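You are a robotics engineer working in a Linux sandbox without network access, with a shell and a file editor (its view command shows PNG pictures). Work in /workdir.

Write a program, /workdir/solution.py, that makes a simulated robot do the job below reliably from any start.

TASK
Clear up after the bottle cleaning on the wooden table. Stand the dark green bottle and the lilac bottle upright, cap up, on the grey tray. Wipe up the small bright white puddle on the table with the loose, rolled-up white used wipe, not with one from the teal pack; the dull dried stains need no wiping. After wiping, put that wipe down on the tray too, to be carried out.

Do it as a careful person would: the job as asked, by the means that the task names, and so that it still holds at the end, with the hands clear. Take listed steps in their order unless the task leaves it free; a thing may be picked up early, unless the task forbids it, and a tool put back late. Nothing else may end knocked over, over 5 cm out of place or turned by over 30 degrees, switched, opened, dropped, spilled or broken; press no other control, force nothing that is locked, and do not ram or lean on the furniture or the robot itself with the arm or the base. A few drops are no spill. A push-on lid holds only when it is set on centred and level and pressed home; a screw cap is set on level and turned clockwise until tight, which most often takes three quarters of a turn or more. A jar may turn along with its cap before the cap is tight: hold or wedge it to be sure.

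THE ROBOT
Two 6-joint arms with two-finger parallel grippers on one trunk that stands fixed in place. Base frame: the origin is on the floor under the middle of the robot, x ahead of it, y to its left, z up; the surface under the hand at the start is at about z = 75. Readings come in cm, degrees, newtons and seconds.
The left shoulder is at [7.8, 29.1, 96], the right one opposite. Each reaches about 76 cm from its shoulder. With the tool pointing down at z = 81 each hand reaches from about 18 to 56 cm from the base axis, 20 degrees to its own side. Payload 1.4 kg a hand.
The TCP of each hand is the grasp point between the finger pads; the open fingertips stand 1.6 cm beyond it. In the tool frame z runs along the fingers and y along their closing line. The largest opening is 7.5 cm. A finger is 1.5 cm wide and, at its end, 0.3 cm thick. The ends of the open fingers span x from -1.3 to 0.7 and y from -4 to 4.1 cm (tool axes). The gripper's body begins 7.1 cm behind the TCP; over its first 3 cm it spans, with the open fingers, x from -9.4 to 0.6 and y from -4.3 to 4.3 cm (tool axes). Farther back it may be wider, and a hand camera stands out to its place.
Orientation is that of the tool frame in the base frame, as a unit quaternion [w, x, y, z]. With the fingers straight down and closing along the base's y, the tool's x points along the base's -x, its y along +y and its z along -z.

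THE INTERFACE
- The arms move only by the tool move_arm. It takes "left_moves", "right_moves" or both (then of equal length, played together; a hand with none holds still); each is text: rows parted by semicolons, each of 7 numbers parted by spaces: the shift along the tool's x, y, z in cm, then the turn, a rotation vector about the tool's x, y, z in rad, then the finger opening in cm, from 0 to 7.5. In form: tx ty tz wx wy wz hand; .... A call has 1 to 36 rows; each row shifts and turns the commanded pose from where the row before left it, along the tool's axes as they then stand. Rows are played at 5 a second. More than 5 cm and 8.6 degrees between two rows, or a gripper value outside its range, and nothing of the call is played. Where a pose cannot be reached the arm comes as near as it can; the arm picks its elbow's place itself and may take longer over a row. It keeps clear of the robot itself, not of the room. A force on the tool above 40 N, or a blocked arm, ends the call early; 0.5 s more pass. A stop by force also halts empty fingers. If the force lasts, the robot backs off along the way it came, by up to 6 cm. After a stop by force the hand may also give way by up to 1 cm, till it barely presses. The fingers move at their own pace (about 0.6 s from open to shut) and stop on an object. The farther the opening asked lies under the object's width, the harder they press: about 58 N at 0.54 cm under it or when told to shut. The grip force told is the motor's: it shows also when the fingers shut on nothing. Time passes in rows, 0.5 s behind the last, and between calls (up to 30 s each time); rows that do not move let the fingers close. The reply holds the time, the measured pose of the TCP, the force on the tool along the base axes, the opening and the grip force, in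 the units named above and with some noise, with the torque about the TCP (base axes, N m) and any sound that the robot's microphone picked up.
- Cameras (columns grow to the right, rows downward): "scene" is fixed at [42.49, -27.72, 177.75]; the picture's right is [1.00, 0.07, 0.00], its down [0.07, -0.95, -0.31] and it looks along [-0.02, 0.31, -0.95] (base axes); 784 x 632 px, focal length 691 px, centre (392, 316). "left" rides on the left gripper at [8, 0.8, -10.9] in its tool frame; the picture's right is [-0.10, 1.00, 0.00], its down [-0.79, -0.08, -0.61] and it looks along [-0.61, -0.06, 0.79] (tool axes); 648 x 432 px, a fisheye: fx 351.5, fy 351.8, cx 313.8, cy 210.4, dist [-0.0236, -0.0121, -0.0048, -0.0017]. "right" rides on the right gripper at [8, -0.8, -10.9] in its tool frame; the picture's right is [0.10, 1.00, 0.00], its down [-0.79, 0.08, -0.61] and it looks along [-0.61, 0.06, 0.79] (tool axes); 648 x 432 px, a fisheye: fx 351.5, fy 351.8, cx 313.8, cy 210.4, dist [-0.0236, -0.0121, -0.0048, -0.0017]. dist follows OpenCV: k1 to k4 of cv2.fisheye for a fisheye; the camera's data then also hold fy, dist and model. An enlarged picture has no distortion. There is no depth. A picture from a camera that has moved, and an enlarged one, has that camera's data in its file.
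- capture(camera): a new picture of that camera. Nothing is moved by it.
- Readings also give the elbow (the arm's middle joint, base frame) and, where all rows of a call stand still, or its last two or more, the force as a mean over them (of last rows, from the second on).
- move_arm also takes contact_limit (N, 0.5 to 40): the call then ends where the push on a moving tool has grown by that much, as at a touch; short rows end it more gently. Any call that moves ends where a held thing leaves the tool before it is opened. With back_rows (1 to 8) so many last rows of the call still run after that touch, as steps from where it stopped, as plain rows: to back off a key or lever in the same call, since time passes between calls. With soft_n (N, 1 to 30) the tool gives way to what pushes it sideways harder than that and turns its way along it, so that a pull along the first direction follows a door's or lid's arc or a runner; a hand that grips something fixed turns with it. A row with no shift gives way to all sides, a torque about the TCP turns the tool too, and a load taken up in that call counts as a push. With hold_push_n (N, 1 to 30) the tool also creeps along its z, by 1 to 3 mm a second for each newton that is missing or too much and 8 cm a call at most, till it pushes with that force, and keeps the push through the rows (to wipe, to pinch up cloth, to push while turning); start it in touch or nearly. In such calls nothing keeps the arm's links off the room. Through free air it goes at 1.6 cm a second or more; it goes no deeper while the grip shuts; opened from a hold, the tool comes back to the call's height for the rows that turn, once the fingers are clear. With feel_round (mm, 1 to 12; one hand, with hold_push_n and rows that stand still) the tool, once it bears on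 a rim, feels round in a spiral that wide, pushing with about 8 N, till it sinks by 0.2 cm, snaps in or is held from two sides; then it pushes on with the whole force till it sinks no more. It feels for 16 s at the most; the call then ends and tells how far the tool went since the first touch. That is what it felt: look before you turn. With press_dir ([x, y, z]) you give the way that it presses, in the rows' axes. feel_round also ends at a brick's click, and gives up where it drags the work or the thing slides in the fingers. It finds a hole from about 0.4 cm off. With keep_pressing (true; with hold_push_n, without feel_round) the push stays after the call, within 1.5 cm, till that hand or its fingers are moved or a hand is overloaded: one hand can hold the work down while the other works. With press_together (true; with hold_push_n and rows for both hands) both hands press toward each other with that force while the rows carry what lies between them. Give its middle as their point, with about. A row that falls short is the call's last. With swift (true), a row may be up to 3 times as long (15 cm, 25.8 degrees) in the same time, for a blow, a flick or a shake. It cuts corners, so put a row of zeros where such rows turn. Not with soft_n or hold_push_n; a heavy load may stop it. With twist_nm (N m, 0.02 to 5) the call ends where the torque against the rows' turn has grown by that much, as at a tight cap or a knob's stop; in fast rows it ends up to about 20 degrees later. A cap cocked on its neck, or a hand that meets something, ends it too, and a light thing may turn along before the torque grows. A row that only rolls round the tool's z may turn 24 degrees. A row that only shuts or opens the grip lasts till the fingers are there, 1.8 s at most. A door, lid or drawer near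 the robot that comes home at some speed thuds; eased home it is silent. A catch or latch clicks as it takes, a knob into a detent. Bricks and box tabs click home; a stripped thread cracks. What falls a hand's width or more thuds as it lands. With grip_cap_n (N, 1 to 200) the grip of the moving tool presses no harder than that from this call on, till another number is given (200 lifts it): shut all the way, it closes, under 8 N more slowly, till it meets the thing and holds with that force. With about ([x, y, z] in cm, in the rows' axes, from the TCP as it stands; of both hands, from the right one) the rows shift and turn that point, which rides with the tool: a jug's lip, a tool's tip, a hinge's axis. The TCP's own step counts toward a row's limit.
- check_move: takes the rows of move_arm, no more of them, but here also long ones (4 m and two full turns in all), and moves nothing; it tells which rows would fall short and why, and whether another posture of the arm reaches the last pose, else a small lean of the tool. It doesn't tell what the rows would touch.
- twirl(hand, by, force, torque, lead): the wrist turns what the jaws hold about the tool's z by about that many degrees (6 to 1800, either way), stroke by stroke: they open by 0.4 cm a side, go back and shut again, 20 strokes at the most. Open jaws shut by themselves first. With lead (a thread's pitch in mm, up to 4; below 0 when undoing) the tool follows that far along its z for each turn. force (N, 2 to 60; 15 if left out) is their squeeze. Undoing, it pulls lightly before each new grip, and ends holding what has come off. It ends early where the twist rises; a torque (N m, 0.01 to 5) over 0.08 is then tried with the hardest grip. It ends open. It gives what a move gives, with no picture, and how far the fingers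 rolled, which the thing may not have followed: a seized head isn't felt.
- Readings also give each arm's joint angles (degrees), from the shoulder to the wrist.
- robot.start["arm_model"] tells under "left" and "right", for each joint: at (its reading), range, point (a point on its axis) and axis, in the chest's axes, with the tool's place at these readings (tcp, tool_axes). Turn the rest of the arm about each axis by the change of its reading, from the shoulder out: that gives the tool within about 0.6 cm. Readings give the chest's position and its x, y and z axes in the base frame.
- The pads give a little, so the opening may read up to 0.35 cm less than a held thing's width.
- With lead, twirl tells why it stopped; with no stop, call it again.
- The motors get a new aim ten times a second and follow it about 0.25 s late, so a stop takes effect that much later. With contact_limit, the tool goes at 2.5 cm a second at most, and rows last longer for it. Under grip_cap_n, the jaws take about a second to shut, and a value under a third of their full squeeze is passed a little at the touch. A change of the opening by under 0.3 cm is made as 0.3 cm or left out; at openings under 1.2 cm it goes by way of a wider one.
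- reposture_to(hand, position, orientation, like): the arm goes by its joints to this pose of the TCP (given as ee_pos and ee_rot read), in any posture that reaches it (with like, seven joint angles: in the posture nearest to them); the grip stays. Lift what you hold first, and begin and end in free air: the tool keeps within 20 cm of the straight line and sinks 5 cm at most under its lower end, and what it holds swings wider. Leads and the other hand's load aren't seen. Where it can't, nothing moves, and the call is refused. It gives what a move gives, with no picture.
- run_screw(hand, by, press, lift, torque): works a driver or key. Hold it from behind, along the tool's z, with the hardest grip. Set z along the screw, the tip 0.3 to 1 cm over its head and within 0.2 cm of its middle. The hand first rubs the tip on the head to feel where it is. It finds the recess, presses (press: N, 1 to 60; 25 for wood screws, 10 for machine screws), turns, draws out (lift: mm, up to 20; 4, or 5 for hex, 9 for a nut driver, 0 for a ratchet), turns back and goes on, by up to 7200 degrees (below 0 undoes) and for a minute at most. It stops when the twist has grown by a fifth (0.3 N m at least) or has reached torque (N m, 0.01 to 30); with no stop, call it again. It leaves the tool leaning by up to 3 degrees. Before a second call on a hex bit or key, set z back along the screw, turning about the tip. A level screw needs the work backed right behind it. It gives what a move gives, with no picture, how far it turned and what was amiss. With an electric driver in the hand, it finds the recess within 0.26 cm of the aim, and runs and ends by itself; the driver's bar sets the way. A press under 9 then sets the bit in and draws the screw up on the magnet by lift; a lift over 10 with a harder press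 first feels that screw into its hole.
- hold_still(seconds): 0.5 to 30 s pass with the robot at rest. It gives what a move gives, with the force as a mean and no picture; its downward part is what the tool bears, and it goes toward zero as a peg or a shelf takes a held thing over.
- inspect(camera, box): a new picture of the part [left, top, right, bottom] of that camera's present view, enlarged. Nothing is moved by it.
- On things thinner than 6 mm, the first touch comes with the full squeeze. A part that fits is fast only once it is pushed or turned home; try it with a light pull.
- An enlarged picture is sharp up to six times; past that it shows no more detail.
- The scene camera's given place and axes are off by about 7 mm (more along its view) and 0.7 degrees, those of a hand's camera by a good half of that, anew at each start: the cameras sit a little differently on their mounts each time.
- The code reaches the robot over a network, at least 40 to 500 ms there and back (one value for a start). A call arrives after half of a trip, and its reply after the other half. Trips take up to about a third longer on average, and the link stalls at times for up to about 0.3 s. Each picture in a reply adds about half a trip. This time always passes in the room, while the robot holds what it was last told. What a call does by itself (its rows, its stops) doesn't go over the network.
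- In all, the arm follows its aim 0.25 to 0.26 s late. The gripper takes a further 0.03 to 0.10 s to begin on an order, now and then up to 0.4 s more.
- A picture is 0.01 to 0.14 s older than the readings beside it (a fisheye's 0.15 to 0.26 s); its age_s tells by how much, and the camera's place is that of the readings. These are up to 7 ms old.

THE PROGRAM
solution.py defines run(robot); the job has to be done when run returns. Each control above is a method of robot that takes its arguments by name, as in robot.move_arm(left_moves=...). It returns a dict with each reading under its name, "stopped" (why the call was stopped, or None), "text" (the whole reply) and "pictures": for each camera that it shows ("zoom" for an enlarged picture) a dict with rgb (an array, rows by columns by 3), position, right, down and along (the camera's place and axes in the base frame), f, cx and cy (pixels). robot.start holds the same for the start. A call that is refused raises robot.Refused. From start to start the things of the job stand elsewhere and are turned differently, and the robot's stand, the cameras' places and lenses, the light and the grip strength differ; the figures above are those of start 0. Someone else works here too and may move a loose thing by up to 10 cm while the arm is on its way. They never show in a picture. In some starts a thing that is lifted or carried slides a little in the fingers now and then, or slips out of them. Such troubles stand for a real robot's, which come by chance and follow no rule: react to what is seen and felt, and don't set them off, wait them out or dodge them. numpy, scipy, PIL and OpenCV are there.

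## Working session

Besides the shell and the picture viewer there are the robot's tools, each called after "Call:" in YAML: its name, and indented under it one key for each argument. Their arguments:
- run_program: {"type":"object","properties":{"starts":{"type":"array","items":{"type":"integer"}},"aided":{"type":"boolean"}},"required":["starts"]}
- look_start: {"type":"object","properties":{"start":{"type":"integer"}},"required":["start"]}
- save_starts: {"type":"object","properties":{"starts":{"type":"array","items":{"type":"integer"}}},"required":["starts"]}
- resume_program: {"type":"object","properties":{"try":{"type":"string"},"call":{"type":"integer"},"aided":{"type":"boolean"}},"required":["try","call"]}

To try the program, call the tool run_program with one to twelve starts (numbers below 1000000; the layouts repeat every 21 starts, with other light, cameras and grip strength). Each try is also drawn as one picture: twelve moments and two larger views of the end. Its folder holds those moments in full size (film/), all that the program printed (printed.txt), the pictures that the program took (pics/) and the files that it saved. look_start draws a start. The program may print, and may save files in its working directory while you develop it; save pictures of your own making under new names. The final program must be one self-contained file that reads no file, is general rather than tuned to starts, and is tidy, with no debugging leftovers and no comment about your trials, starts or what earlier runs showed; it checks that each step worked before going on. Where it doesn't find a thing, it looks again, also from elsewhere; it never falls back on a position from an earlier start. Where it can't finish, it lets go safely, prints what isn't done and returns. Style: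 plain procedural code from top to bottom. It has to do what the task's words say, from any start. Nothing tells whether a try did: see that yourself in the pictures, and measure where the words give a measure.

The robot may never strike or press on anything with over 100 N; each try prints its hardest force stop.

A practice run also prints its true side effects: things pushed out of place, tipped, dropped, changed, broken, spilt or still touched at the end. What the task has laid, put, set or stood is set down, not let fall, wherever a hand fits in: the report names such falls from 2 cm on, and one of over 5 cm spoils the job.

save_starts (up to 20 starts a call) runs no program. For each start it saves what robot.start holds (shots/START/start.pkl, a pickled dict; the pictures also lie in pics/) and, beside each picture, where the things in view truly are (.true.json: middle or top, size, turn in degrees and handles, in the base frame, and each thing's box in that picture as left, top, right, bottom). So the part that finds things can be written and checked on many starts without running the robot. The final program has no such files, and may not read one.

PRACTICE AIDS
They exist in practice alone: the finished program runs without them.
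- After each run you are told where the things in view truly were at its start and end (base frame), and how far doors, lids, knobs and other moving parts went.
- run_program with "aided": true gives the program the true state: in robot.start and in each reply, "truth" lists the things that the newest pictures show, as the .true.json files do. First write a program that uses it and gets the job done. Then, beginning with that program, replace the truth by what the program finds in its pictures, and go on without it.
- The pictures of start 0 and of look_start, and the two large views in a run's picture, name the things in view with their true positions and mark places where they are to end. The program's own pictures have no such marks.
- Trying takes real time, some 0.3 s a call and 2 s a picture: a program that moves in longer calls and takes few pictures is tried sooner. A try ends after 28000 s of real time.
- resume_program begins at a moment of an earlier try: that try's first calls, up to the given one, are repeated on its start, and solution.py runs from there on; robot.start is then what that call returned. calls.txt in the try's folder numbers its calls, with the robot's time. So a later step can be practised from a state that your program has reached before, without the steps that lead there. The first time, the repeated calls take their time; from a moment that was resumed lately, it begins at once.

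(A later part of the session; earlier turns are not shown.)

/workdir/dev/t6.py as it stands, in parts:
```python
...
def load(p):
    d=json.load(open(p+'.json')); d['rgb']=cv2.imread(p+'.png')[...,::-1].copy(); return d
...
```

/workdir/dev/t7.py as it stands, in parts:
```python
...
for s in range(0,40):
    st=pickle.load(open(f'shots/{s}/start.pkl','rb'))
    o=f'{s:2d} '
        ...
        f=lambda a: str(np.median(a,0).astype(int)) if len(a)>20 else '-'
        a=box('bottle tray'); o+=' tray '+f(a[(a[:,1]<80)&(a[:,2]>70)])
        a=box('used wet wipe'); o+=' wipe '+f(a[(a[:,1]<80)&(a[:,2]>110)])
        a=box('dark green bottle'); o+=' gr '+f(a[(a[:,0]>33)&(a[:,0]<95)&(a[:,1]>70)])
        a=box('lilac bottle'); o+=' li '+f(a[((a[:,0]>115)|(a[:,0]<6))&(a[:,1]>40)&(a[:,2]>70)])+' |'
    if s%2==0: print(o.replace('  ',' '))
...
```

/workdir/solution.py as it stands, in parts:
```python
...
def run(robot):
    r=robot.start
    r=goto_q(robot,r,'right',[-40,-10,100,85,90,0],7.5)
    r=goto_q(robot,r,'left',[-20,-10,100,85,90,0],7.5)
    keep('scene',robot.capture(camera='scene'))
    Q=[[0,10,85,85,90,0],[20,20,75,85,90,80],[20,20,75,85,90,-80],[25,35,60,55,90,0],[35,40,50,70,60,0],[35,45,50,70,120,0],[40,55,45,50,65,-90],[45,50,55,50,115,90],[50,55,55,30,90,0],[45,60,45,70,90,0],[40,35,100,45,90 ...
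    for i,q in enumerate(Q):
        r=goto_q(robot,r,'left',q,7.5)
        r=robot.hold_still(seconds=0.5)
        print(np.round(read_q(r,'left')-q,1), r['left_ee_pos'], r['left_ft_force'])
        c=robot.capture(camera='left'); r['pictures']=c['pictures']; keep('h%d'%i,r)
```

View /workdir/dev/t.png

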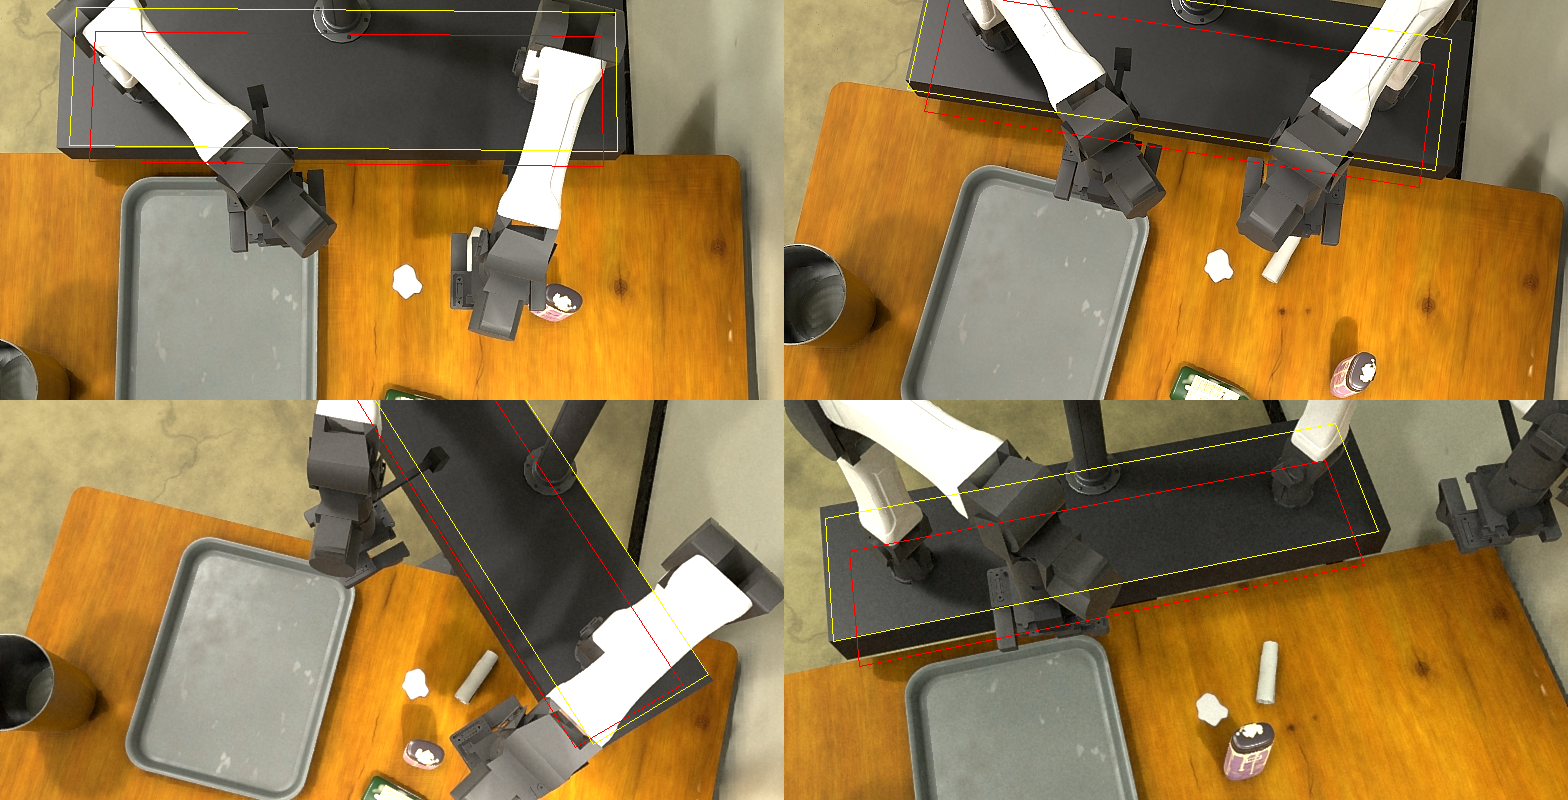

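```bash
cd /workdir; mkdir -p src
cat > src/1_geo.py <<'E'
"""Clear up after the bottle cleaning.

Both bottles are stood on the tray, the puddle is wiped up with the used wipe,
and the wipe is laid on the tray.

All places are in the frame in which the scene camera sees the table. An arm is
calibrated against that frame by matching the wood grain in the pictures of its
hand camera. Lengths are in cm, angles in degrees, poses are 4 x 4 matrices.
"""
import itertools

import cv2
import numpy as np
from scipy.optimize import least_squares, minimize
from scipy.spatial import cKDTree
from scipy.spatial.transform import Rotation

# The robot
SIDE = {"left": 1.0, "right": -1.0}
UPPER_ARM, FOREARM, FOREARM_BEND, WRIST_LINK = 26.4, 25.22, 13.74, 7.39
WRIST_IN_TOOL = np.array([-4.42, 0.0, -16.63])
JOINT_LOW = np.array([-60.0, -45.0, 28.0, -85.0, 15.0, -114.0])
JOINT_HIGH = np.array([100.0, 110.0, 160.0, 86.0, 165.0, 114.0])
STAND_CORNER = np.array([16.5, 45.0, 88.0])
FINGERTIPS = np.array([[0.6, -3.9, 1.6], [0.6, 3.9, 1.6]])
OPEN = 7.5
PARKED = np.array([-35.0, -10.0, 100.0, 85.0, 90.0, 0.0])
HOME = np.array([10.0, 5.0, 90.0, 80.0, 90.0, 0.0])
LOOKOUTS = np.array([
    [0, 10, 85, 85, 90, 0], [15, 20, 75, 85, 90, -75], [20, 20, 75, 85, 90, 80],
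    [25, 40, 50, 75, 112, 20], [10, 38, 55, 65, 90, 0], [0, 25, 70, 80, 72, 0],
    [35, 15, 80, 85, 90, 60], [55, 25, 70, 80, 90, 0], [-10, 25, 70, 85, 90, 40],
], float)

# The things. A profile lists height, half thickness and half width.
TABLE = 75.0
TRAY_HALF, TRAY_FLAT_HALF = np.array([21.5, 16.0]), np.array([18.5, 13.0])
TRAY_FLOOR, TRAY_RIM = TABLE + 0.4, TABLE + 2.2
BOTTLES = {
    "lilac": {
        "profile": np.array([[0, 1.5, 2.75], [0.5, 1.75, 3.0], [11.8, 1.75, 3.0],
                             [14.8, 1.62, 2.85], [15.3, 1.3, 2.5]]),
        "cap": 12.5, "straight": 11.5},
    "green": {
        "profile": np.array([[0, 1.7, 2.7], [0.5, 1.95, 2.97], [9.3, 1.95, 3.0], [10.5, 1.85, 2.8],
                             [13.7, 1.3, 1.85], [16.2, 1.2, 1.65], [16.6, 1.0, 1.4]]),
        "cap": 13.9, "straight": 8.6},
}
X, Y, Z = np.eye(3)


class Trouble(Exception):
    """A step did not work out."""


# ---------------------------------------------------------------- geometry

def turn(vector):
    """Rotation matrix of a rotation vector in degrees."""
    return cv2.Rodrigues(np.radians(np.asarray(vector, float)))[0]


def turn_of(matrix):
    """Rotation vector in degrees of a rotation matrix or a pose."""
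    return Rotation.from_matrix(matrix[:3, :3]).as_rotvec(degrees=True)


def pose(position=(0, 0, 0), rotation=np.eye(3)):
    matrix = np.eye(4)
    matrix[:3, :3], matrix[:3, 3] = rotation, position
    return matrix


def invert(matrix):
    return pose(-matrix[:3, 3] @ matrix[:3, :3], matrix[:3, :3].T)


def apply(matrix, points):
    return np.asarray(points, float) @ matrix[:3, :3].T + matrix[:3, 3]


def shifted(matrix, by):
    return pose(matrix[:3, 3] + by, matrix[:3, :3])


def nudged(matrix, step):
    """The pose shifted by step[:3] and turned on the spot by step[3:]."""
    return pose(matrix[:3, 3] + step[:3], turn(step[3:]) @ matrix[:3, :3])


def difference(start, end):
    """The step that nudges one pose into the other."""
    return np.concatenate([end[:3, 3] - start[:3, 3], turn_of(end[:3, :3] @ start[:3, :3].T)])


def heading(vector):
    return np.degrees(np.arctan2(vector[1], vector[0]))


def angle_between(a, b):
    return np.degrees(np.arccos(np.clip(a @ b, -1, 1)))


# -------------------------------------------------------------- kinematics

def shoulder(hand):
    return np.array([6.0, 30.0 * SIDE[hand], 96.0])


def forward(hand, q):
    """Nominal tool pose, and the places of elbow, wrist, hand joint and its motor."""
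    side = SIDE[hand]
    plane = turn(-side * q[0] * Z)
    pitches = np.radians([q[1], q[1] + q[2] - FOREARM_BEND])
    links = np.outer(np.sin(pitches), plane[:, 0]) + np.outer(np.cos(pitches), Z)
    elbow = shoulder(hand) + 2.0 * plane[:, 0] + UPPER_ARM * links[0]
    wrist = elbow + FOREARM * links[1]
    pitched = plane @ turn((q[1] + q[2] + q[3]) * Y)
    joint = wrist + WRIST_LINK * pitched[:, 2]
    axes = pitched @ turn(-side * (q[4] - 90) * X) @ turn(-side * q[5] * Z)
    return (pose(joint - axes @ WRIST_IN_TOOL, axes),
            np.array([elbow, wrist, joint, joint - 4.0 * pitched[:, 0]]))


def backward(hand, tool):
    """Nominal joint angles of a tool pose, or None if it is too far off."""
    side = SIDE[hand]
    joint = apply(tool, WRIST_IN_TOOL) - shoulder(hand)
    swing = heading(joint)
    axes = turn(-swing * Z) @ tool[:3, :3]
    pitch = np.arctan2(axes[0, 2], axes[2, 2]) % (2 * np.pi)
    out = np.hypot(joint[0], joint[1]) - 2.0 - WRIST_LINK * np.sin(pitch)
    up = joint[2] - WRIST_LINK * np.cos(pitch)
    cosine = (out ** 2 + up ** 2 - UPPER_ARM ** 2 - FOREARM ** 2) / (2 * UPPER_ARM * FOREARM)
    if abs(cosine) > 1:
        return None
    bend = np.arccos(cosine)
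    q2 = np.degrees(np.arctan2(out, up) - np.arctan2(FOREARM * np.sin(bend), UPPER_ARM + FOREARM * cosine))
    q3 = np.degrees(bend) + FOREARM_BEND
    q5 = 90 + side * np.degrees(np.arcsin(np.clip(axes[1, 2], -1, 1)))
    q6 = -side * np.degrees(np.arctan2(axes[1, 0], axes[1, 1]))
    return np.array([-side * swing, q2, q3, np.degrees(pitch) - q2 - q3, q5, q6])


def read_joints(reading, hand):
    return np.delete(np.array(reading[hand + "_joint angles"], float), 2)


def new_arm(start, hand):
    """The model of an arm, as yet uncalibrated."""
    mount = invert(forward(hand, read_joints(start, hand))[0]) @ given_pose(start["pictures"][hand])
    return {"hand": hand, "base": pose(), "offsets": np.zeros(6), "mount": mount, "lens": mount,
            "tool_from_lens": invert(mount), "sightings": [], "grip": OPEN, "calibrated": False}


def lens_pose(arm, q):
    return arm["base"] @ forward(arm["hand"], q + arm["offsets"])[0] @ arm["lens"]


def tool_pose(arm, q):
    return lens_pose(arm, q) @ arm["tool_from_lens"]


def joints_for(arm, tool, slack=0.0):
    """Joint readings that truly bring the tool to a pose, or None if it is out of reach."""
    q = backward(arm["hand"], invert(arm["base"]) @ tool @ invert(arm["lens"] @ arm["tool_from_lens"]))
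    if q is None:
        return None
    q = q - arm["offsets"]
    return q if np.all((q > JOINT_LOW - slack) & (q < JOINT_HIGH + slack)) else None


# ----------------------------------------------------------------- cameras

def given_pose(picture):
    axes = np.array([picture["right"], picture["down"], picture["along"]]).T
    return pose(picture["position"], Rotation.from_matrix(axes).as_matrix())


def fisheye_gain(picture, angle):
    return 1 + sum(k * angle ** (2 * n + 2) for n, k in enumerate(picture["dist"]))


def project(picture, points):
    """Pixels at which a picture shows points."""
    seen = apply(invert(picture["pose"]), points)
    if "dist" in picture:
        off = np.hypot(seen[..., 0], seen[..., 1]) + 1e-9
        angle = np.minimum(np.arctan2(off, seen[..., 2]), 1.3)
        scale = angle * fisheye_gain(picture, angle) / off
    else:
        scale = 1 / np.maximum(seen[..., 2], 1e-3)
    return seen[..., :2] * scale[..., None] * picture["f"] + [picture["cx"], picture["cy"]]


def on_plane(picture, pixels, height):
    """Points at a given height that a picture shows at these pixels."""
    flat = (np.asarray(pixels, float) - [picture["cx"], picture["cy"]]) / picture["f"]
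    if "dist" in picture:
        off = np.linalg.norm(flat, axis=-1, keepdims=True) + 1e-9
        angle = off
        for _ in range(8):
            angle = off / fisheye_gain(picture, angle)
        flat = flat * np.tan(angle) / off
    rays = np.concatenate([flat, np.ones_like(flat[..., :1])], -1) @ picture["pose"][:3, :3].T
    eye = picture["pose"][:3, 3]
    return eye + rays * (height - eye[2]) / np.minimum(rays[..., 2:], -1e-3)


def sample(picture, layer, points, smooth=True):
    """Values of a layer of the picture at a 2-d array of points; zero outside the picture."""
    pixels = project(picture, points).astype(np.float32)
    return cv2.remap(layer, pixels[..., 0], pixels[..., 1],
                     cv2.INTER_LINEAR if smooth else cv2.INTER_NEAREST)


def colours(rgb):
    """Masks of the colours that matter on this table."""
    red, green, blue = np.moveaxis(cv2.GaussianBlur(rgb.astype(np.float32), (0, 0), 0.8), -1, 0)
    redness, blueness = np.log((red + 8) / (green + 8)), np.log((blue + 8) / (green + 8))
    bright = np.maximum(red, green)
    neutral = (redness > -0.13) & (redness < 0.17) & (blueness < 0.09) & (blueness > -0.24)
    lilac = (redness > 0.13) & (redness < 0.5) & (blueness > -0.06) & (redness + blueness > 0.17)
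    wood = (redness > 0.17) & (blueness < -0.62) & (redness - blueness > 1.05) & (bright > 22)
    return {
        "wood": wood,
        "green": (redness < -0.06) & (blueness < -0.17) & (redness + blueness < -0.36),
        "lilac": lilac,
        "cream": (bright > 110) & (redness > 0) & (redness < 0.33) & (blueness <= -0.24) & ~wood,
        "grey": neutral & ~lilac & (bright > 58),
        "bright": bright,
    }


# ------------------------------------------------------------- calibration

CELL = 0.2
GRID = np.stack([*np.meshgrid(np.arange(10, 100, CELL), np.arange(-60, 70, CELL))], -1)
GRID = np.concatenate([GRID, np.full_like(GRID[..., :1], TABLE)], -1)


def grain(picture):
    """The wood grain of a picture laid flat on the table grid, and where it is seen."""
    wood = cv2.erode(colours(picture["rgb"])["wood"].astype(np.uint8), np.ones((5, 5), np.uint8))
    seen = sample(picture, wood, GRID, smooth=False).astype(np.float32)
    sight = GRID - picture["pose"][:3, 3]
    sight /= np.linalg.norm(sight, axis=-1, keepdims=True)
    seen *= (sight @ picture["pose"][:3, 2] > 0.55) & (sight[..., 2] < -0.3)
    shade = np.log(picture["rgb"][..., :2].astype(np.float32).sum(-1) + 10)
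    shade = sample(picture, cv2.GaussianBlur(shade, (0, 0), 0.7), GRID)

    def blur(layer, sigma):
        return cv2.GaussianBlur(layer * seen, (0, 0), sigma) / (cv2.GaussianBlur(seen, (0, 0), sigma) + 1e-6)

    detail = blur(shade, 0.9) - blur(shade, 3.5)
    return (detail / np.sqrt(blur(detail ** 2, 6) + 0.004 ** 2) * seen).astype(np.float32), seen


def match_patches(reference, picture, reach, half=18):
    """Table places of grain patches, their shifts to the reference, and how firm each shift is."""
    detail, seen = grain(picture)
    edge = half + reach
    matches = []
    for i, j in itertools.product(*(range(edge, size - edge, 14) for size in detail.shape)):
        patch = np.s_[i - half:i + half, j - half:j + half]
        if seen[patch].mean() < 0.5 or reference[1][patch].mean() < 0.4:
            continue
        area = reference[0][i - edge:i + edge, j - edge:j + edge]
        energy = np.maximum(cv2.matchTemplate(area ** 2, seen[patch], cv2.TM_CCORR), 0) + 20
        score = cv2.matchTemplate(area, detail[patch], cv2.TM_CCORR)
        score /= np.sqrt(energy * (detail[patch] ** 2).sum() + 1e-6)
        v, u = np.unravel_index(score.argmax(), score.shape)
        if score[v, u] < 0.35 or not (0 < u < 2 * reach and 0 < v < 2 * reach):
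            continue
        near = score[v - 1:v + 2, u - 1:u + 2].astype(float)
        skew = (near[0, 2] + near[2, 0] - near[0, 0] - near[2, 2]) / 4
        curve = np.array([[2 * near[1, 1] - near[1, 0] - near[1, 2], skew],
                          [skew, 2 * near[1, 1] - near[0, 1] - near[2, 1]]])
        if np.linalg.det(curve) < 1e-6:
            continue
        slope = [(near[1, 2] - near[1, 0]) / 2, (near[2, 1] - near[0, 1]) / 2]
        shift = np.array([u, v]) - reach + np.clip(np.linalg.solve(curve, slope), -1, 1)
        firmness = np.linalg.cholesky(curve / np.trace(curve) + 0.05 * np.eye(2)).T
        matches.append((GRID[patch][seen[patch] > 0].mean(0), shift * CELL, firmness))
    return [np.array(column) for column in zip(*matches)] if len(matches) >= 30 else None


def register(reference, picture):
    """True pose of a hand camera and its covariance, or None if too little grain matches."""
    step = np.zeros(6)
    prior = np.diag(np.array([1.5, 1.5, 1.0, 4.0, 4.0, 4.0]) ** -2)
    chance = np.random.default_rng(0)

    def moved(by):
        return dict(picture, pose=nudged(picture["pose"], by))

    def solve(weights):
        normal = np.einsum("n,nia,nib->ab", weights, slopes, slopes) / 0.15 ** 2 + prior
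        pull = np.einsum("n,nia,ni->a", weights, slopes, shifts) / 0.15 ** 2 - prior @ step
        return np.linalg.solve(normal, pull), normal

    def agreement(change):
        return np.exp(-((slopes @ change - shifts) ** 2).sum(1) / tolerance ** 2)

    for reach, tolerance in ((26, 0.5), (8, 0.3), (4, 0.2)):
        matches = match_patches(reference, moved(step), reach)
        if matches is None:
            return None
        places, shifts, firmness = matches
        pixels = project(moved(step), places)
        slopes = firmness @ np.stack([(on_plane(moved(step + 0.01 * axis), pixels, TABLE) - places)[:, :2] / 0.01
                                      for axis in np.eye(6)], -1)
        shifts = np.einsum("nij,nj->ni", firmness, shifts)
        guesses = [solve(1.0 * (chance.permutation(len(places)) < 4))[0] for _ in range(150)]
        change = max([np.zeros(6)] + guesses, key=lambda guess: agreement(guess).sum())
        for _ in range(6):
            change, normal = solve(agreement(change))
        support = agreement(change).sum()
        step = step + change
    if support < max(55, 0.65 * len(places)):
        return None
    return nudged(picture["pose"], step), np.linalg.inv(normal)


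def fit_arm(arm):
    """Fit the arm's base, joint offsets and camera mount to all its registered pictures."""
    middle = pose([45, 0, TABLE])
    spread = np.array([1.5, 1.5, 0.7, 0.5, 0.5, 0.7, 1, 1, 1, 4, 4, 4, 2, 2, 2, 3, 3, 3])
    noise = np.diag(np.array([0.1, 0.1, 0.1, 0.15, 0.15, 0.15]) ** 2)
    whiteners = [np.linalg.inv(np.linalg.cholesky(4 * covariance + noise))
                 for _, _, covariance in arm["sightings"]]

    def misfit(x):
        arm["base"] = nudged(middle, x[:6]) @ invert(middle)
        arm["lens"] = nudged(pose(), x[6:12]) @ arm["mount"]
        arm["offsets"] = x[12:]
        errors = [whitener @ difference(lens_pose(arm, q), lens)
                  for (q, lens, _), whitener in zip(arm["sightings"], whiteners)]
        return np.concatenate(errors + [x / spread])

    misfit(least_squares(misfit, np.zeros(18), loss="soft_l1", f_scale=2.0).x)


def fit_fingers(arm, pictures):
    """Find where the open fingertips, the dark shapes that stay put in all pictures, sit before the lens."""
    lightest = np.max([picture["rgb"][..., 0] for picture in pictures], 0)
    view = dict(pictures[0], pose=arm["mount"])
    tips = []
    for u, v in np.round(project(view, FINGERTIPS)).astype(int):
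        window = lightest[v - 32:v + 45, u - 35:u + 35]
        dark = window < (np.percentile(window, 4) + np.percentile(window, 70)) / 2
        _, labels, stats, _ = cv2.connectedComponentsWithStats(dark.astype(np.uint8))
        if len(stats) < 2:
            return
        rows, columns = np.nonzero(labels == 1 + stats[1:, cv2.CC_STAT_AREA].argmax())
        tips.append([u - 35 + columns[rows < rows.min() + 3].mean(), v - 32 + rows.min()])

    def misfit(shift):
        seen = project(dict(view, pose=shifted(arm["mount"], shift)), FINGERTIPS)
        return np.concatenate([(seen - tips).ravel(), shift / 0.3])

    found = least_squares(misfit, np.zeros(3))
    if found.cost < 25:
        arm["tool_from_lens"] = invert(shifted(arm["mount"], found.x))

E
cat > src/2_see.py <<'E'

# -------------------------------------------------------------- perception

def oval(half_x, half_y, power, count):
    angles = np.linspace(0, 2 * np.pi, count, endpoint=False)
    circle = np.stack([np.cos(angles), np.sin(angles)], -1)
    return np.sign(circle) * np.abs(circle) ** (2 / power) * [half_x, half_y]


def bottle_points(name, heights=None):
    """Surface points in the bottle's frame: z runs from foot to cap, y along the width."""
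    profile = BOTTLES[name]["profile"]
    rings = []
    for height in profile[:, 0] if heights is None else heights:
        halves = [np.interp(height, profile[:, 0], profile[:, column]) for column in (1, 2)]
        rings.append(np.column_stack([oval(*halves, 2.5, 16), np.full(16, height)]))
    return np.vstack(rings)


def tray_outline(inset, height):
    """Points round the tray in its own frame, this far in from its edge."""
    directions = oval(1, 1, 2, 40)
    return np.column_stack([np.sign(directions.round(6)) * (TRAY_HALF - 5.0) + (5.0 - inset) * directions,
                            np.full(40, height)])


def depth_in_tray(tray, points):
    """How far points lie inside the tray's outer edge; below zero outside it."""
    beyond = np.abs(apply(invert(tray), points)[..., :2]) - (TRAY_HALF - 5.0)
    return 5.0 - np.linalg.norm(np.maximum(beyond, 0), axis=-1) - np.minimum(beyond.max(-1), 0)


def ground(tray, points):
    """Height of the table or the tray under points."""
    return np.interp(depth_in_tray(tray, points), [-0.3, 0.0, 1.2, 3.0], [TABLE, TRAY_RIM, TRAY_RIM, TRAY_FLOOR])


def silhouette(picture, points):
    """Mask of the convex outline of points in a picture."""
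    pixels = np.clip(project(picture, points), -3000, 3000)
    mask = np.zeros(picture["rgb"].shape[:2], np.uint8)
    return cv2.fillConvexPoly(mask, cv2.convexHull((pixels * 16).astype(np.int32)), 1, shift=4)


def covered(layer, mask):
    return cv2.mean(layer, mask)[0] * cv2.countNonZero(mask)


def climb(score, steps):
    """The offset from zero that maximises a score, sought in steps of about this size."""
    best = np.zeros(len(steps))
    for scale in (1.0, 0.4):
        simplex = best + np.vstack([np.zeros(len(steps)), np.diag(steps) * scale])
        best = minimize(lambda x: -score(x), best, method="Nelder-Mead",
                        options={"initial_simplex": simplex, "xatol": 0.03, "fatol": np.inf}).x
    return best


def blobs(mask):
    """Pixel lists (column, row) of the connected parts of a mask, largest first."""
    _, labels, stats, _ = cv2.connectedComponentsWithStats(mask.astype(np.uint8))
    order = 1 + np.argsort(-stats[1:, cv2.CC_STAT_AREA])
    return [np.argwhere(labels == label)[:, ::-1] for label in order[:25]]


def find_tray(picture):
    """Pose of the tray on the floor plane, or None."""
    masks = colours(picture["rgb"])
    grey = masks["grey"] & (masks["bright"] < 1.15 * np.median(masks["bright"][masks["wood"]]))
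    layer = grey.astype(np.float32) - 2 * masks["wood"]
    flat = sample(picture, grey.astype(np.uint8), shifted_grid(TRAY_FLOOR), smooth=False)
    flat = cv2.morphologyEx(flat * (GRID[..., 0] > STAND_CORNER[0]), cv2.MORPH_OPEN, np.ones((21, 21), np.uint8))
    rim = tray_outline(0.0, TRAY_RIM)
    inner = np.zeros(grey.shape, np.uint8)

    def fill(tray):
        """Grey inside the rim, less the grey just outside it, in shares of the tray's area."""
        inside = silhouette(picture, apply(tray, rim))
        cv2.subtract(silhouette(picture, apply(tray, tray_outline(-2.0, TRAY_RIM))), inside, inner)
        area = cv2.contourArea(project(picture, apply(tray, rim)).astype(np.float32))
        return (covered(layer, inside) - 0.5 * covered(layer, inner)) / area

    best, best_score = None, 0.5
    for cells in blobs(flat)[:3]:
        if len(cells) * CELL ** 2 < 250:
            break
        places = GRID[cells[:, 1], cells[:, 0], :2].astype(np.float32)
        if abs(places[:, 1].mean()) > 45:
            continue
        middle = places.mean(0)
        guess = max((pose([*middle, 0], turn(yaw * Z)) for yaw in range(0, 180, 10)), key=fill)
        step = climb(lambda x: fill(nudged(guess, [x[0], x[1], 0, 0, 0, x[2]])), [3.0, 3.0, 8.0])
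        tray = nudged(guess, [step[0], step[1], 0, 0, 0, step[2]])
        if fill(tray) > best_score:
            best, best_score = tray, fill(tray)
    return best


def shifted_grid(height):
    return GRID + (height - TABLE) * Z


def close_up(picture, middle, name, size=300):
    """An undistorted view of the place of a bottle, with layers that tell what looks like it."""
    eye = picture["pose"][:3, 3]
    distance = np.linalg.norm(middle - eye)
    along = (middle - eye) / distance
    right = np.cross(picture["pose"][:3, 1], along)
    right /= np.linalg.norm(right)
    view = {"pose": pose(eye, np.array([right, np.cross(along, right), along]).T),
            "f": size * max(distance, 14.0) / 30.0, "cx": size / 2, "cy": size / 2}
    flat = (np.moveaxis(np.mgrid[:size, :size][::-1], 0, -1) - size / 2) / view["f"]
    view["rgb"] = sample(picture, picture["rgb"], apply(view["pose"], np.dstack([flat, np.ones((size, size))])))
    masks = colours(view["rgb"])
    view["paint"] = masks[name].astype(np.float32)
    view["like"] = view["paint"] + 0.7 * masks["cream"] - masks["wood"] - 0.6 * masks["grey"]
    view["like"] = view["like"].astype(np.float32)
    view["pixels_per_cm2"] = (view["f"] / distance) ** 2
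    return view


def likeness(views, shapes, bottle):
    """How well a bottle at this pose explains the views, in cm2 of matching outline."""
    whole, cap = (apply(bottle, shape) for shape in shapes)
    return sum((covered(view["like"], silhouette(view, whole)) - covered(view["paint"], silhouette(view, cap)))
               / view["pixels_per_cm2"] for view in views)


def bottle_shapes(name):
    top = BOTTLES[name]["profile"][-1, 0]
    cap = np.linspace(BOTTLES[name]["cap"] + 0.5, top, 2)
    return bottle_points(name), bottle_points(name, cap)


def resting(name, tray, standing, x, y, yaw):
    """Pose of a bottle that stands or lies with its middle over (x, y)."""
    if standing:
        return pose([x, y, min(ground(tray, [x, y, 0]), TRAY_FLOOR)], turn(yaw * Z))
    profile = BOTTLES[name]["profile"]
    along = np.linspace(-7.5, 7.5, 16)
    floor = ground(tray, np.array([x, y, 0]) + np.outer(along, turn(yaw * Z)[:, 0]))
    needed = floor + np.interp(along + 8, profile[:, 0], profile[:, 1])
    slopes = np.linspace(-0.25, 0.25, 21)
    heights = (needed - np.outer(slopes, along)).max(1)
    best = (heights + 0.01 * np.abs(slopes)).argmin()
    axes = turn(yaw * Z) @ turn((90 - np.degrees(np.arctan(slopes[best]))) * Y)
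    return pose(np.array([x, y, heights[best]]) - 8 * axes[:, 2], axes)


def is_standing(bottle):
    return bottle[2, 2] > 0.7


def find_bottle(picture, name, tray, near=None):
    """Pose of a resting bottle that a picture shows, or None."""
    paint = cv2.morphologyEx(colours(picture["rgb"])[name].astype(np.uint8), cv2.MORPH_OPEN, np.ones((2, 2), np.uint8))
    patches = cv2.dilate(paint, np.ones((13, 13), np.uint8))
    shapes = bottle_shapes(name)
    best, best_score = None, 0.0
    for pixels in blobs(patches)[:3]:
        pixels = pixels[paint[pixels[:, 1], pixels[:, 0]] > 0]
        seeds = {True: on_plane(picture, pixels.mean(0), TABLE + 7),
                 False: on_plane(picture, pixels.mean(0), TABLE + 2.5)}
        limit = (np.zeros(2), 95) if near is None else (near[:2], 22)
        if len(pixels) < 40 or np.linalg.norm(seeds[True][:2] - limit[0]) > limit[1]:
            continue
        views = [close_up(picture, seeds[True], name)]
        guesses = [(standing, np.array([seeds[standing][0] + dx, seeds[standing][1] + dy, yaw]))
                   for standing, yaws in ((True, range(0, 180, 30)), (False, range(0, 360, 20)))
                   for yaw in yaws for dx, dy in itertools.product((-2.5, 0, 2.5), repeat=2)]

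        def score(standing, place):
            return likeness(views, shapes, resting(name, tray, standing, *place))

        guesses.sort(key=lambda guess: -score(*guess))
        for standing in (True, False):
            for place in [place for kind, place in guesses if kind == standing][:3]:
                place = place + climb(lambda x: score(standing, place + x), [1.0, 1.0, 12.0])
                bottle = resting(name, tray, standing, *place)
                if score(standing, place) > best_score and is_plausible(views[0], shapes, bottle):
                    best, best_score = bottle, score(standing, place)
    return best


def is_plausible(view, shapes, bottle):
    """Whether the outline of a bottle at this pose is well filled and holds most of its colour."""
    inside = silhouette(view, apply(bottle, shapes[0]))
    painted = covered(view["paint"], inside)
    return (cv2.mean(view["like"], inside)[0] > 0.2 and painted > 0.08 * cv2.countNonZero(inside)
            and painted > 0.7 * view["paint"].sum())

E
cat > dev/build.sh <<'E'
#!/bin/bash
cd /workdir; cat src/[1-9]_*.py "$@" > solution.py
E
chmod +x dev/build.sh; dev/build.sh
cat > dev/t8.py <<'E'
import sys,time,json,pickle; sys.path.insert(0,'.')
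from solution import *
np.set_printoptions(suppress=True,precision=1,linewidth=200)
tiles=[]
for s in map(int,sys.argv[2:]) if len(sys.argv)>2 else range(40):
    st=pickle.load(open(f'shots/{s}/start.pkl','rb')); pic=st['pictures']['scene']; pic['pose']=given_pose(pic)
    T={t['name']:t for t in json.load(open(f'shots/{s}/pics/000_scene.true.json'))['things']}
    t0=time.time(); tray=find_tray(pic); t=T['bottle tray']; o=f'{s:2d} '
    if tray is None: print(s,'no tray'); continue
    o+='tray %s %.1f'%(tray[:2,3]-t['centre'][:2],(heading(tray[:,0])-t['yaw']+90)%180-90)
    cv2.polylines(pic['rgb'].copy(),[],True,0)
    for n,tn in (('green','dark green bottle'),('lilac','lilac bottle')):
        B=find_bottle(pic,n,tray); t=T.get(tn)
        if B is None: o+=f' {n} NONE'; continue
        c=apply(B,[0,0,8 if n=='green' else 7.3])
        yaw=(heading(B[:,1])-t['yaw']+90)%180-90
        v=close_up(pic,c,n); m=silhouette(v,apply(B,bottle_points(n)))
        o+=f' | {n} {"S" if is_standing(B) else "L%.0f"%heading(B[:,2])} {c-t["centre"]} {yaw:.0f} like {cv2.mean(v["like"],m)[0]:.2f} p {cv2.mean(v["paint"],m)[0]:.2f}'
        im=v['rgb'].copy(); cv2.drawContours(im,cv2.findContours(m,0,1)[0],-1,(0,255,255),1)
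        lk=np.repeat((128+120*v['like']).astype(np.uint8)[...,None],3,-1)
        tiles.append(np.hstack([im[40:260,40:260,::-1],lk[40:260,40:260]]))
    print(o,'%.1fs'%(time.time()-t0))
tiles=tiles[:16]
while len(tiles)%4: tiles.append(0*tiles[0])
cv2.imwrite('dev/t.png',np.vstack([np.hstack(tiles[i:i+4]) for i in range(0,len(tiles),4)]))
E
python3 dev/t8.py
```

```text
 0 tray [-0.6 -0.5] 0.6 green NONE lilac NONE 0.8s
 1 tray [-0.7  0.1] 0.0 green NONE lilac NONE 0.6s
 2 tray [-0.8  0.4] 0.5 green NONE lilac NONE 0.6s
 3 tray [ 0.  -0.2] 0.7 green NONE lilac NONE 0.6s
 4 tray [-0.4  0.5] -0.0 | green L75 [-0.3  0.8 -0. ] -1 like 0.24 p 0.25 lilac NONE 0.8s
 5 tray [-1.2 -0.8] -0.4 green NONE lilac NONE 0.7s
 6 tray [-0.6  0.8] -1.5 | green L75 [-0.   0.1 -0. ] -1 like 0.28 p 0.25 lilac NONE 0.6s
 7 tray [ 0.1 -0.3] 0.9 green NONE lilac NONE 0.8s
 8 tray [ 0.2 -0.4] 0.6 green NONE lilac NONE 0.6s
 9 tray [-0.7  1.2] 0.3 | green L77 [-0.9  1.6 -0. ] 1 like 0.31 p 0.33 | lilac S [-0.9  1.3  0. ] -1 like 0.43 p 0.48 0.6s
10 tray [0.4 1.1] -0.4 green NONE lilac NONE 0.5s
11 tray [-1.2 -0.2] 0.5 green NONE lilac NONE 1.0s
12 tray [-0.1  0.6] -0.3 green NONE lilac NONE 0.8s
13 tray [-0.7  2.2] -0.6 green NONE lilac NONE 0.7s
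14 tray [-0.7  0.1] 0.3 green NONE lilac NONE 0.6s
15 tray [-1.4  0.7] -0.3 green NONE lilac NONE 0.8s
16 tray [2.2 0.2] 0.1 green NONE lilac NONE 0.6s
17 tray [0.1 0.3] 0.6 green NONE lilac NONE 0.8s
18 tray [-1.  -0.2] 0.6 green NONE | lilac S [-0.9 -0.5  0. ] 2 like 0.44 p 0.56 0.8s
19 tray [ 1.6 -0.1] -0.2 | green L76 [ 1.5 -0.1 -0. ] -0 like 0.22 p 0.20 lilac NONE 0.8s
20 tray [-1.3  0.5] -0.3 green NONE lilac NONE 0.6s
21 tray [0.  1.2] -0.3 green NONE lilac NONE 0.6s
22 tray [ 0.  -0.4] -0.9 green NONE lilac NONE 0.8s
23 tray [ 0.5 -0.3] 0.2 | green L76 [ 0.3  0.1 -0. ] 0 like 0.22 p 0.22 lilac NONE 1.0s
24 tray [-0.2  1.9] 0.4 | green L75 [-0.2  2.4 -0. ] -1 like 0.21 p 0.24 lilac NONE 0.6s
25 tray [-2.6  0.9] -0.3 green NONE lilac NONE 0.6s
26 tray [-0.1  0.4] 1.1 green NONE | lilac S [-0.4  0.7  0. ] 8 like 0.26 p 0.40 0.6s
27 tray [-1.8 -0.6] 0.0 green NONE lilac NONE 0.8s
28 tray [-0.2 -0.5] -0.2 green NONE lilac NONE 0.6s
29 tray [0.4 1.4] -0.6 green NONE lilac NONE 0.6s
30 tray [-1.2  0.1] -0.4 green NONE lilac NONE 0.6s
31 tray [-1.6  1.2] -0.1 green NONE lilac NONE 0.8s
32 tray [0.2 0.4] -0.2 green NONE lilac NONE 0.8s
33 tray [-0.7  1. ] 0.1 green NONE lilac NONE 0.6s
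34 tray [0.  1.3] 0.1 green NONE lilac NONE 0.8s
35 tray [-0.4  1.6] 0.4 | green L76 [-0.4  2.4 -0. ] -0 like 0.21 p 0.26 | lilac S [-0.6  2.1  0. ] 4 like 0.22 p 0.38 0.6s
36 tray [-0.9  1. ] 0.2 green NONE lilac NONE 0.6s
37 tray [-0.8 -1.1] 0.6 green NONE lilac NONE 0.8s
38 tray [-0.6  1.8] 0.0 green NONE lilac NONE 0.6s
39 tray [-0.4  0.3] 0.0 green NONE | lilac S [-0.3  0.1  0. ] -1 like 0.28 p 0.39 0.8s
```

View /workdir/dev/t.png

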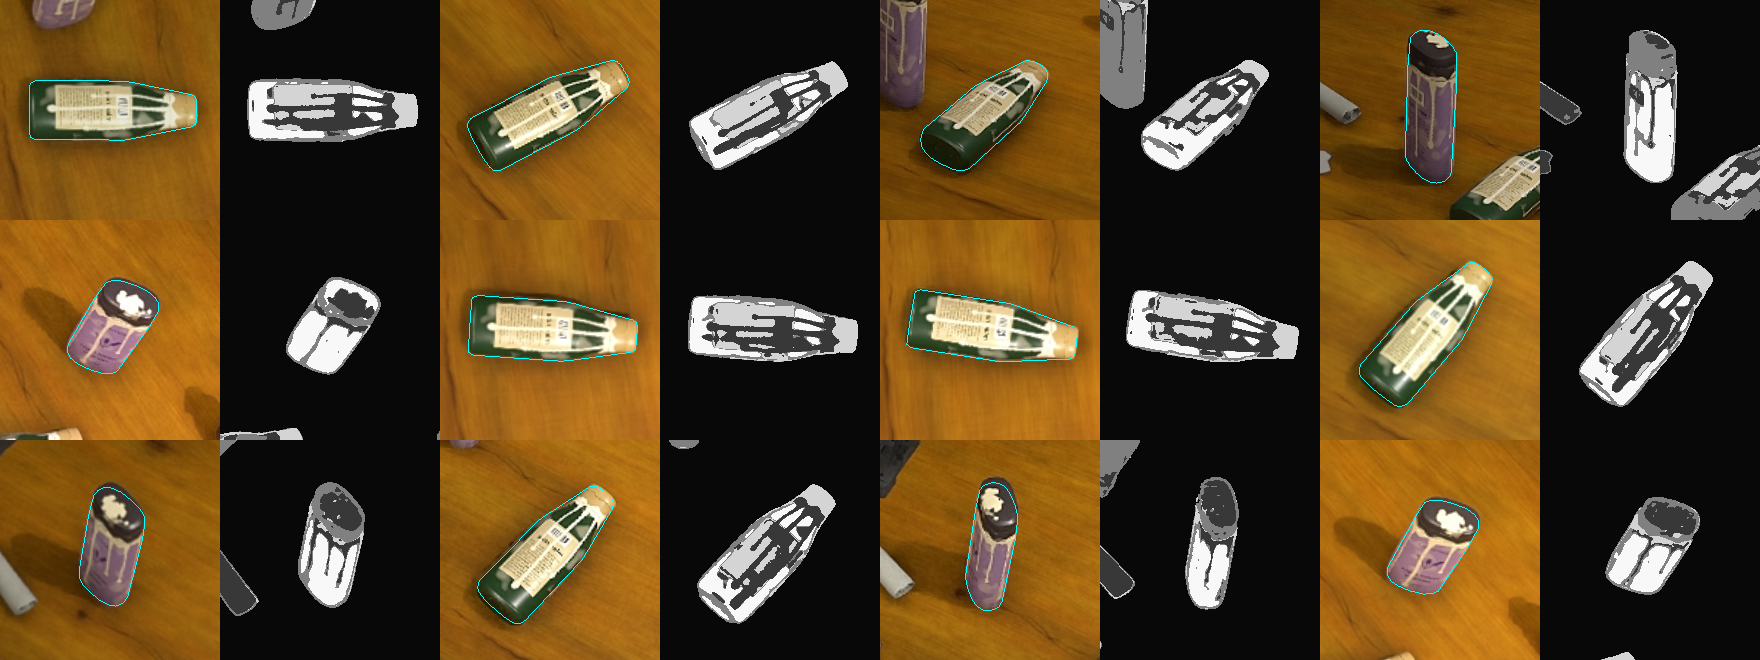

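```bash
cd /workdir; python3 - <<'E'
import re
p='src/1_geo.py'; s=open(p).read()
a=s.index('def colours'); b=s.index('# ------------------------------------------------------------- calibration')
s=s[:a]+'''def colours(rgb):
    """Brightness and tints of a picture, and masks of the colours that matter on this table."""
    red, green, blue = np.moveaxis(cv2.GaussianBlur(rgb.astype(np.float32), (0, 0), 0.8), -1, 0)
    redness, blueness = np.log((red + 8) / (green + 8)), np.log((blue + 8) / (green + 8))
    bright = np.maximum(red, green)
    lilac = (redness > 0.13) & (redness < 0.5) & (blueness > -0.06) & (redness + blueness > 0.17)
    neutral = (redness > -0.13) & (redness < 0.2) & (blueness < 0.09) & (blueness > -0.27)
    return {
        "bright": bright, "redness": redness, "blueness": blueness, "lilac": lilac,
        "green": (redness < -0.06) & (blueness < -0.17) & (redness + blueness < -0.36),
        "wood": (redness > 0.17) & (blueness < -0.62) & (redness - blueness > 1.05) & (bright > 22),
        "grey": neutral & ~lilac & (bright > 58),
    }


'''+s[b:]
open(p,'w').write(s)
p='src/2_see.py'; s=open(p).read()
a=s.index('def close_up'); b=s.index('def likeness')
s=s[:a]+'''def pixel_grid(picture):
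    rows, columns = picture["rgb"].shape[:2]
    return np.dstack(np.meshgrid(np.arange(columns), np.arange(rows)))


def bare_tray(picture, tray, masks):
    """Mask of the pixels that show the tray itself."""
    over = depth_in_tray(tray, on_plane(picture, pixel_grid(picture), TRAY_RIM - 0.5)) > -0.8
    grey = over & masks["grey"]
    if grey.sum() < 200:
        return grey
    usual = {key: np.median(masks[key][grey]) for key in ("bright", "redness", "blueness")}
    return (over & (np.abs(masks["redness"] - usual["redness"]) < 0.09)
            & (np.abs(masks["blueness"] - usual["blueness"] + 0.04) < 0.14)
            & (masks["bright"] > 0.45 * usual["bright"]) & (masks["bright"] < 1.45 * usual["bright"]))


def close_up(picture, middle, name, tray, size=300):
    """An undistorted view of the place of a bottle, with layers that tell what looks like it."""
    eye = picture["pose"][:3, 3]
    distance = np.linalg.norm(middle - eye)
    along = (middle - eye) / distance
    right = np.cross(picture["pose"][:3, 1], along)
    right /= np.linalg.norm(right)
    view = {"pose": pose(eye, np.array([right, np.cross(along, right), along]).T),
            "f": size * max(distance, 14.0) / 30.0, "cx": size / 2, "cy": size / 2,
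            "rgb": np.zeros((size, size, 3), np.uint8)}
    rays = np.dstack([(pixel_grid(view) - size / 2) / view["f"], np.ones((size, size))])
    view["rgb"] = sample(picture, picture["rgb"], apply(view["pose"], rays))
    masks = colours(view["rgb"])
    before_table = np.linalg.norm(on_plane(view, pixel_grid(view), TABLE)[..., :2] - [50, 0], axis=-1) < 70
    view["paint"] = masks[name].astype(np.float32)
    view["like"] = np.select(
        [masks[name], masks["wood"] | bare_tray(view, tray, masks), ~before_table | (masks["bright"] < 5),
         masks["bright"] > 110], [1.0, -1.0, 0.0, 0.6], 0.15).astype(np.float32)
    view["pixels_per_cm2"] = (view["f"] / distance) ** 2
    return view


'''+s[b:]
s=s.replace('close_up(picture, seeds[True], name)','close_up(picture, seeds[True], name, tray)')
s=s.replace('''    return sum((covered(view["like"], silhouette(view, whole)) - covered(view["paint"], silhouette(view, cap)))
               / view["pixels_per_cm2"] for view in views)''','''    return sum((covered(view["like"], silhouette(view, whole)) - 0.7 * covered(view["paint"], silhouette(view, cap)))
               / view["pixels_per_cm2"] for view in views)''')
open(p,'w').write(s)
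E
dev/build.sh; sed -i 's/close_up(pic,c,n)/close_up(pic,c,n,tray)/' dev/t8.py; python3 dev/t8.py
```

```text
 0 tray [-0.6 -0.6] 0.7 | green L76 [-0.7 -0.5 -0. ] -0 like 0.58 p 0.20 | lilac S [-0.7 -0.9  0. ] -7 like 0.57 p 0.31 0.9s
 1 tray [-0.6  0.1] 0.3 | green L76 [-0.4  0.3 -0. ] -0 like 0.65 p 0.24 | lilac S [-0.5  0.3  0. ] 7 like 0.52 p 0.23 0.7s
 2 tray [-0.8  0.4] 0.6 | green L76 [-0.5  0.9 -0. ] -0 like 0.61 p 0.21 | lilac S [-0.5  0.8  0. ] 9 like 0.48 p 0.27 0.7s
 3 tray [-0.  -0.2] 0.6 | green L76 [-0.2  0.2 -0. ] -0 like 0.64 p 0.27 | lilac S [-0.4  0.   0. ] -5 like 0.50 p 0.21 0.7s
 4 tray [-0.4  0.6] -0.0 | green L75 [-0.3  0.8 -0. ] -1 like 0.63 p 0.25 | lilac S [-0.4  0.7  0. ] -6 like 0.51 p 0.21 0.9s
 5 tray [-1.2 -0.8] -0.4 | green L75 [-0.6 -1.  -0. ] -1 like 0.61 p 0.18 | lilac S [-0.4 -1.2  0. ] 9 like 0.62 p 0.35 0.9s
 6 tray [-0.7  0.7] -1.5 | green L75 [-0.   0.1 -0. ] -1 like 0.57 p 0.24 | lilac S [ 0.7 -0.3  0. ] -1 like 0.54 p 0.29 0.6s
 7 tray [ 0.1 -0.3] 0.9 | green L76 [-0.1  0.3 -0. ] 0 like 0.64 p 0.24 | lilac L91 [-0.8 -2.7 -5.5] 8 like 0.30 p 0.11 0.9s
 8 tray [ 0.1 -0.4] 0.7 | green L76 [-0.   0.1 -0. ] 0 like 0.63 p 0.24 | lilac S [-0.3  0.   0. ] -2 like 0.38 p 0.08 0.7s
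 9 tray [-0.8  1.2] 0.4 | green L76 [-1.   1.5 -0. ] 0 like 0.58 p 0.33 | lilac S [-1.   1.3  0. ] 1 like 0.61 p 0.48 0.7s
10 tray [0.4 1.1] -0.4 | green L75 [ 0.6  1.  -0. ] -1 like 0.66 p 0.29 | lilac S [0.8 1.  0. ] -5 like 0.56 p 0.30 0.7s
11 tray [-1.1 -0.2] 0.3 | green L75 [-1.1  0.1 -0. ] -1 like 0.65 p 0.25 | lilac S [-1.2 -0.1  0. ] 6 like 0.56 p 0.28 1.1s
12 tray [-0.1  0.6] -0.3 | green L76 [ 0.2  0.8 -0. ] -0 like 0.59 p 0.22 | lilac S [0.2 0.7 0. ] -8 like 0.58 p 0.33 0.9s
13 tray [-0.7  2.2] -0.7 | green L75 [-0.2  2.3 -0. ] -1 like 0.66 p 0.27 | lilac S [0.  2.5 0. ] -9 like 0.62 p 0.36 0.9s
14 tray [-0.6  0.1] 0.6 | green L76 [-0.8  0.5 -0. ] 0 like 0.61 p 0.22 | lilac S [-0.9  0.2  0. ] 6 like 0.55 p 0.28 0.7s
15 tray [-1.4  0.7] -0.3 | green L76 [-1.5  0.9 -0. ] 0 like 0.62 p 0.22 | lilac S [-1.5  0.8  0. ] 2 like 0.59 p 0.30 0.9s
16 tray [2.2 0.2] 0.1 | green L121 [ 1.8  0.4 -0. ] 1 like 0.62 p 0.19 lilac NONE 0.6s
17 tray [0.1 0.3] 0.7 | green L76 [ 0.   0.5 -0. ] -0 like 0.61 p 0.21 | lilac S [-0.2  0.   0. ] -5 like 0.54 p 0.22 0.9s
18 tray [-1.  -0.2] 0.5 | green L76 [-1.  0. -0.] -0 like 0.58 p 0.19 | lilac S [-1.  -0.4  0. ] -4 like 0.77 p 0.56 0.9s
19 tray [ 1.6 -0.1] -0.3 | green L76 [ 1.5 -0.1 -0. ] -0 like 0.60 p 0.21 | lilac S [ 1.5 -0.5  0. ] 4 like 0.47 p 0.13 0.9s
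20 tray [-1.3  0.5] -0.4 | green L75 [-1.   0.8 -0. ] -1 like 0.64 p 0.25 | lilac S [-0.8  1.   0. ] 6 like 0.46 p 0.09 0.6s
21 tray [0.  1.2] -0.3 | green L76 [ 0.1  1.  -0. ] -0 like 0.57 p 0.22 | lilac S [0.2 0.3 0. ] -2 like 0.51 p 0.24 0.7s
22 tray [ 0.1 -0.3] -0.8 | green L75 [ 0.3 -0.6 -0. ] -1 like 0.59 p 0.22 | lilac S [ 0.5 -0.7  0. ] 5 like 0.45 p 0.17 0.9s
23 tray [ 0.5 -0.3] 0.3 | green L76 [ 0.3  0.1 -0. ] -0 like 0.63 p 0.22 | lilac S [ 0.2 -0.   0. ] 6 like 0.55 p 0.25 1.1s
24 tray [-0.2  1.9] 0.5 | green L76 [-0.2  2.3 -0. ] -0 like 0.64 p 0.24 | lilac S [-0.4  2.1  0. ] 5 like 0.53 p 0.21 0.7s
25 tray [-2.6  0.9] -0.5 | green L75 [-2.4  0.4 -0. ] -1 like 0.55 p 0.17 lilac NONE 0.6s
26 tray [-0.2  0.4] 0.7 | green L76 [-0.2  1.1 -0. ] 0 like 0.58 p 0.20 | lilac S [-0.4  0.8  0. ] 8 like 0.63 p 0.40 0.6s
27 tray [-1.8 -0.5] 0.1 | green L75 [-1.9 -0.3 -0. ] -1 like 0.63 p 0.24 | lilac S [-1.8 -0.5  0. ] -5 like 0.54 p 0.28 0.9s
28 tray [-0.2 -0.5] -0.2 | green L75 [ 0.1 -0.7 -0. ] -1 like 0.58 p 0.20 | lilac S [ 0.5 -0.9  0. ] 5 like 0.53 p 0.19 0.6s
29 tray [0.3 1.4] -1.2 | green L75 [ 0.8  0.8 -0. ] -1 like 0.56 p 0.18 | lilac S [1.3 0.7 0. ] -9 like 0.28 p 0.10 0.7s
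30 tray [-1.2  0.2] -0.2 | green L75 [-1.   0.1 -0. ] -1 like 0.59 p 0.19 lilac NONE 0.6s
31 tray [-1.6  1.3] -0.0 | green L76 [-1.4  1.4 -0. ] -0 like 0.64 p 0.25 | lilac S [-1.3  1.4  0. ] -0 like 0.60 p 0.36 0.9s
32 tray [0.1 0.4] -0.4 | green L75 [ 0.4  0.6 -0. ] -1 like 0.66 p 0.25 | lilac S [0.4 0.5 0. ] 3 like 0.59 p 0.29 0.9s
33 tray [-0.8  1.1] 0.2 | green L76 [-0.2  1.5 -0. ] -0 like 0.66 p 0.27 | lilac S [-0.4  1.8  0. ] -7 like 0.50 p 0.27 0.7s
34 tray [0.1 1.3] 0.1 | green L76 [ 0.3  1.1 -0. ] -0 like 0.53 p 0.18 | lilac S [0.4 0.6 0. ] -5 like 0.52 p 0.22 0.9s
35 tray [-0.4  1.6] 0.4 | green L75 [-0.4  2.3 -0. ] -1 like 0.63 p 0.26 | lilac S [-0.6  2.2  0. ] 5 like 0.62 p 0.38 0.7s
36 tray [-0.9  1. ] 0.2 | green L75 [-0.9  1.7 -0. ] -1 like 0.63 p 0.21 | lilac S [-1.1  1.6  0. ] -10 like 0.62 p 0.33 0.7s
37 tray [-0.9 -1.2] 1.0 | green L121 [-1.1 -0.4 -0. ] 1 like 0.64 p 0.24 | lilac S [-0.8 -0.7  0. ] -6 like 0.44 p 0.11 0.8s
38 tray [-0.5  1.8] 0.3 | green L75 [ 0.1  2.2 -0. ] -1 like 0.63 p 0.22 | lilac S [0.3 2.2 0. ] -9 like 0.61 p 0.34 0.6s
39 tray [-0.4  0.3] 0.1 | green L76 [-0.3  0.5 -0. ] -0 like 0.60 p 0.21 | lilac S [-0.3  0.   0. ] -2 like 0.66 p 0.39 0.9s
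```

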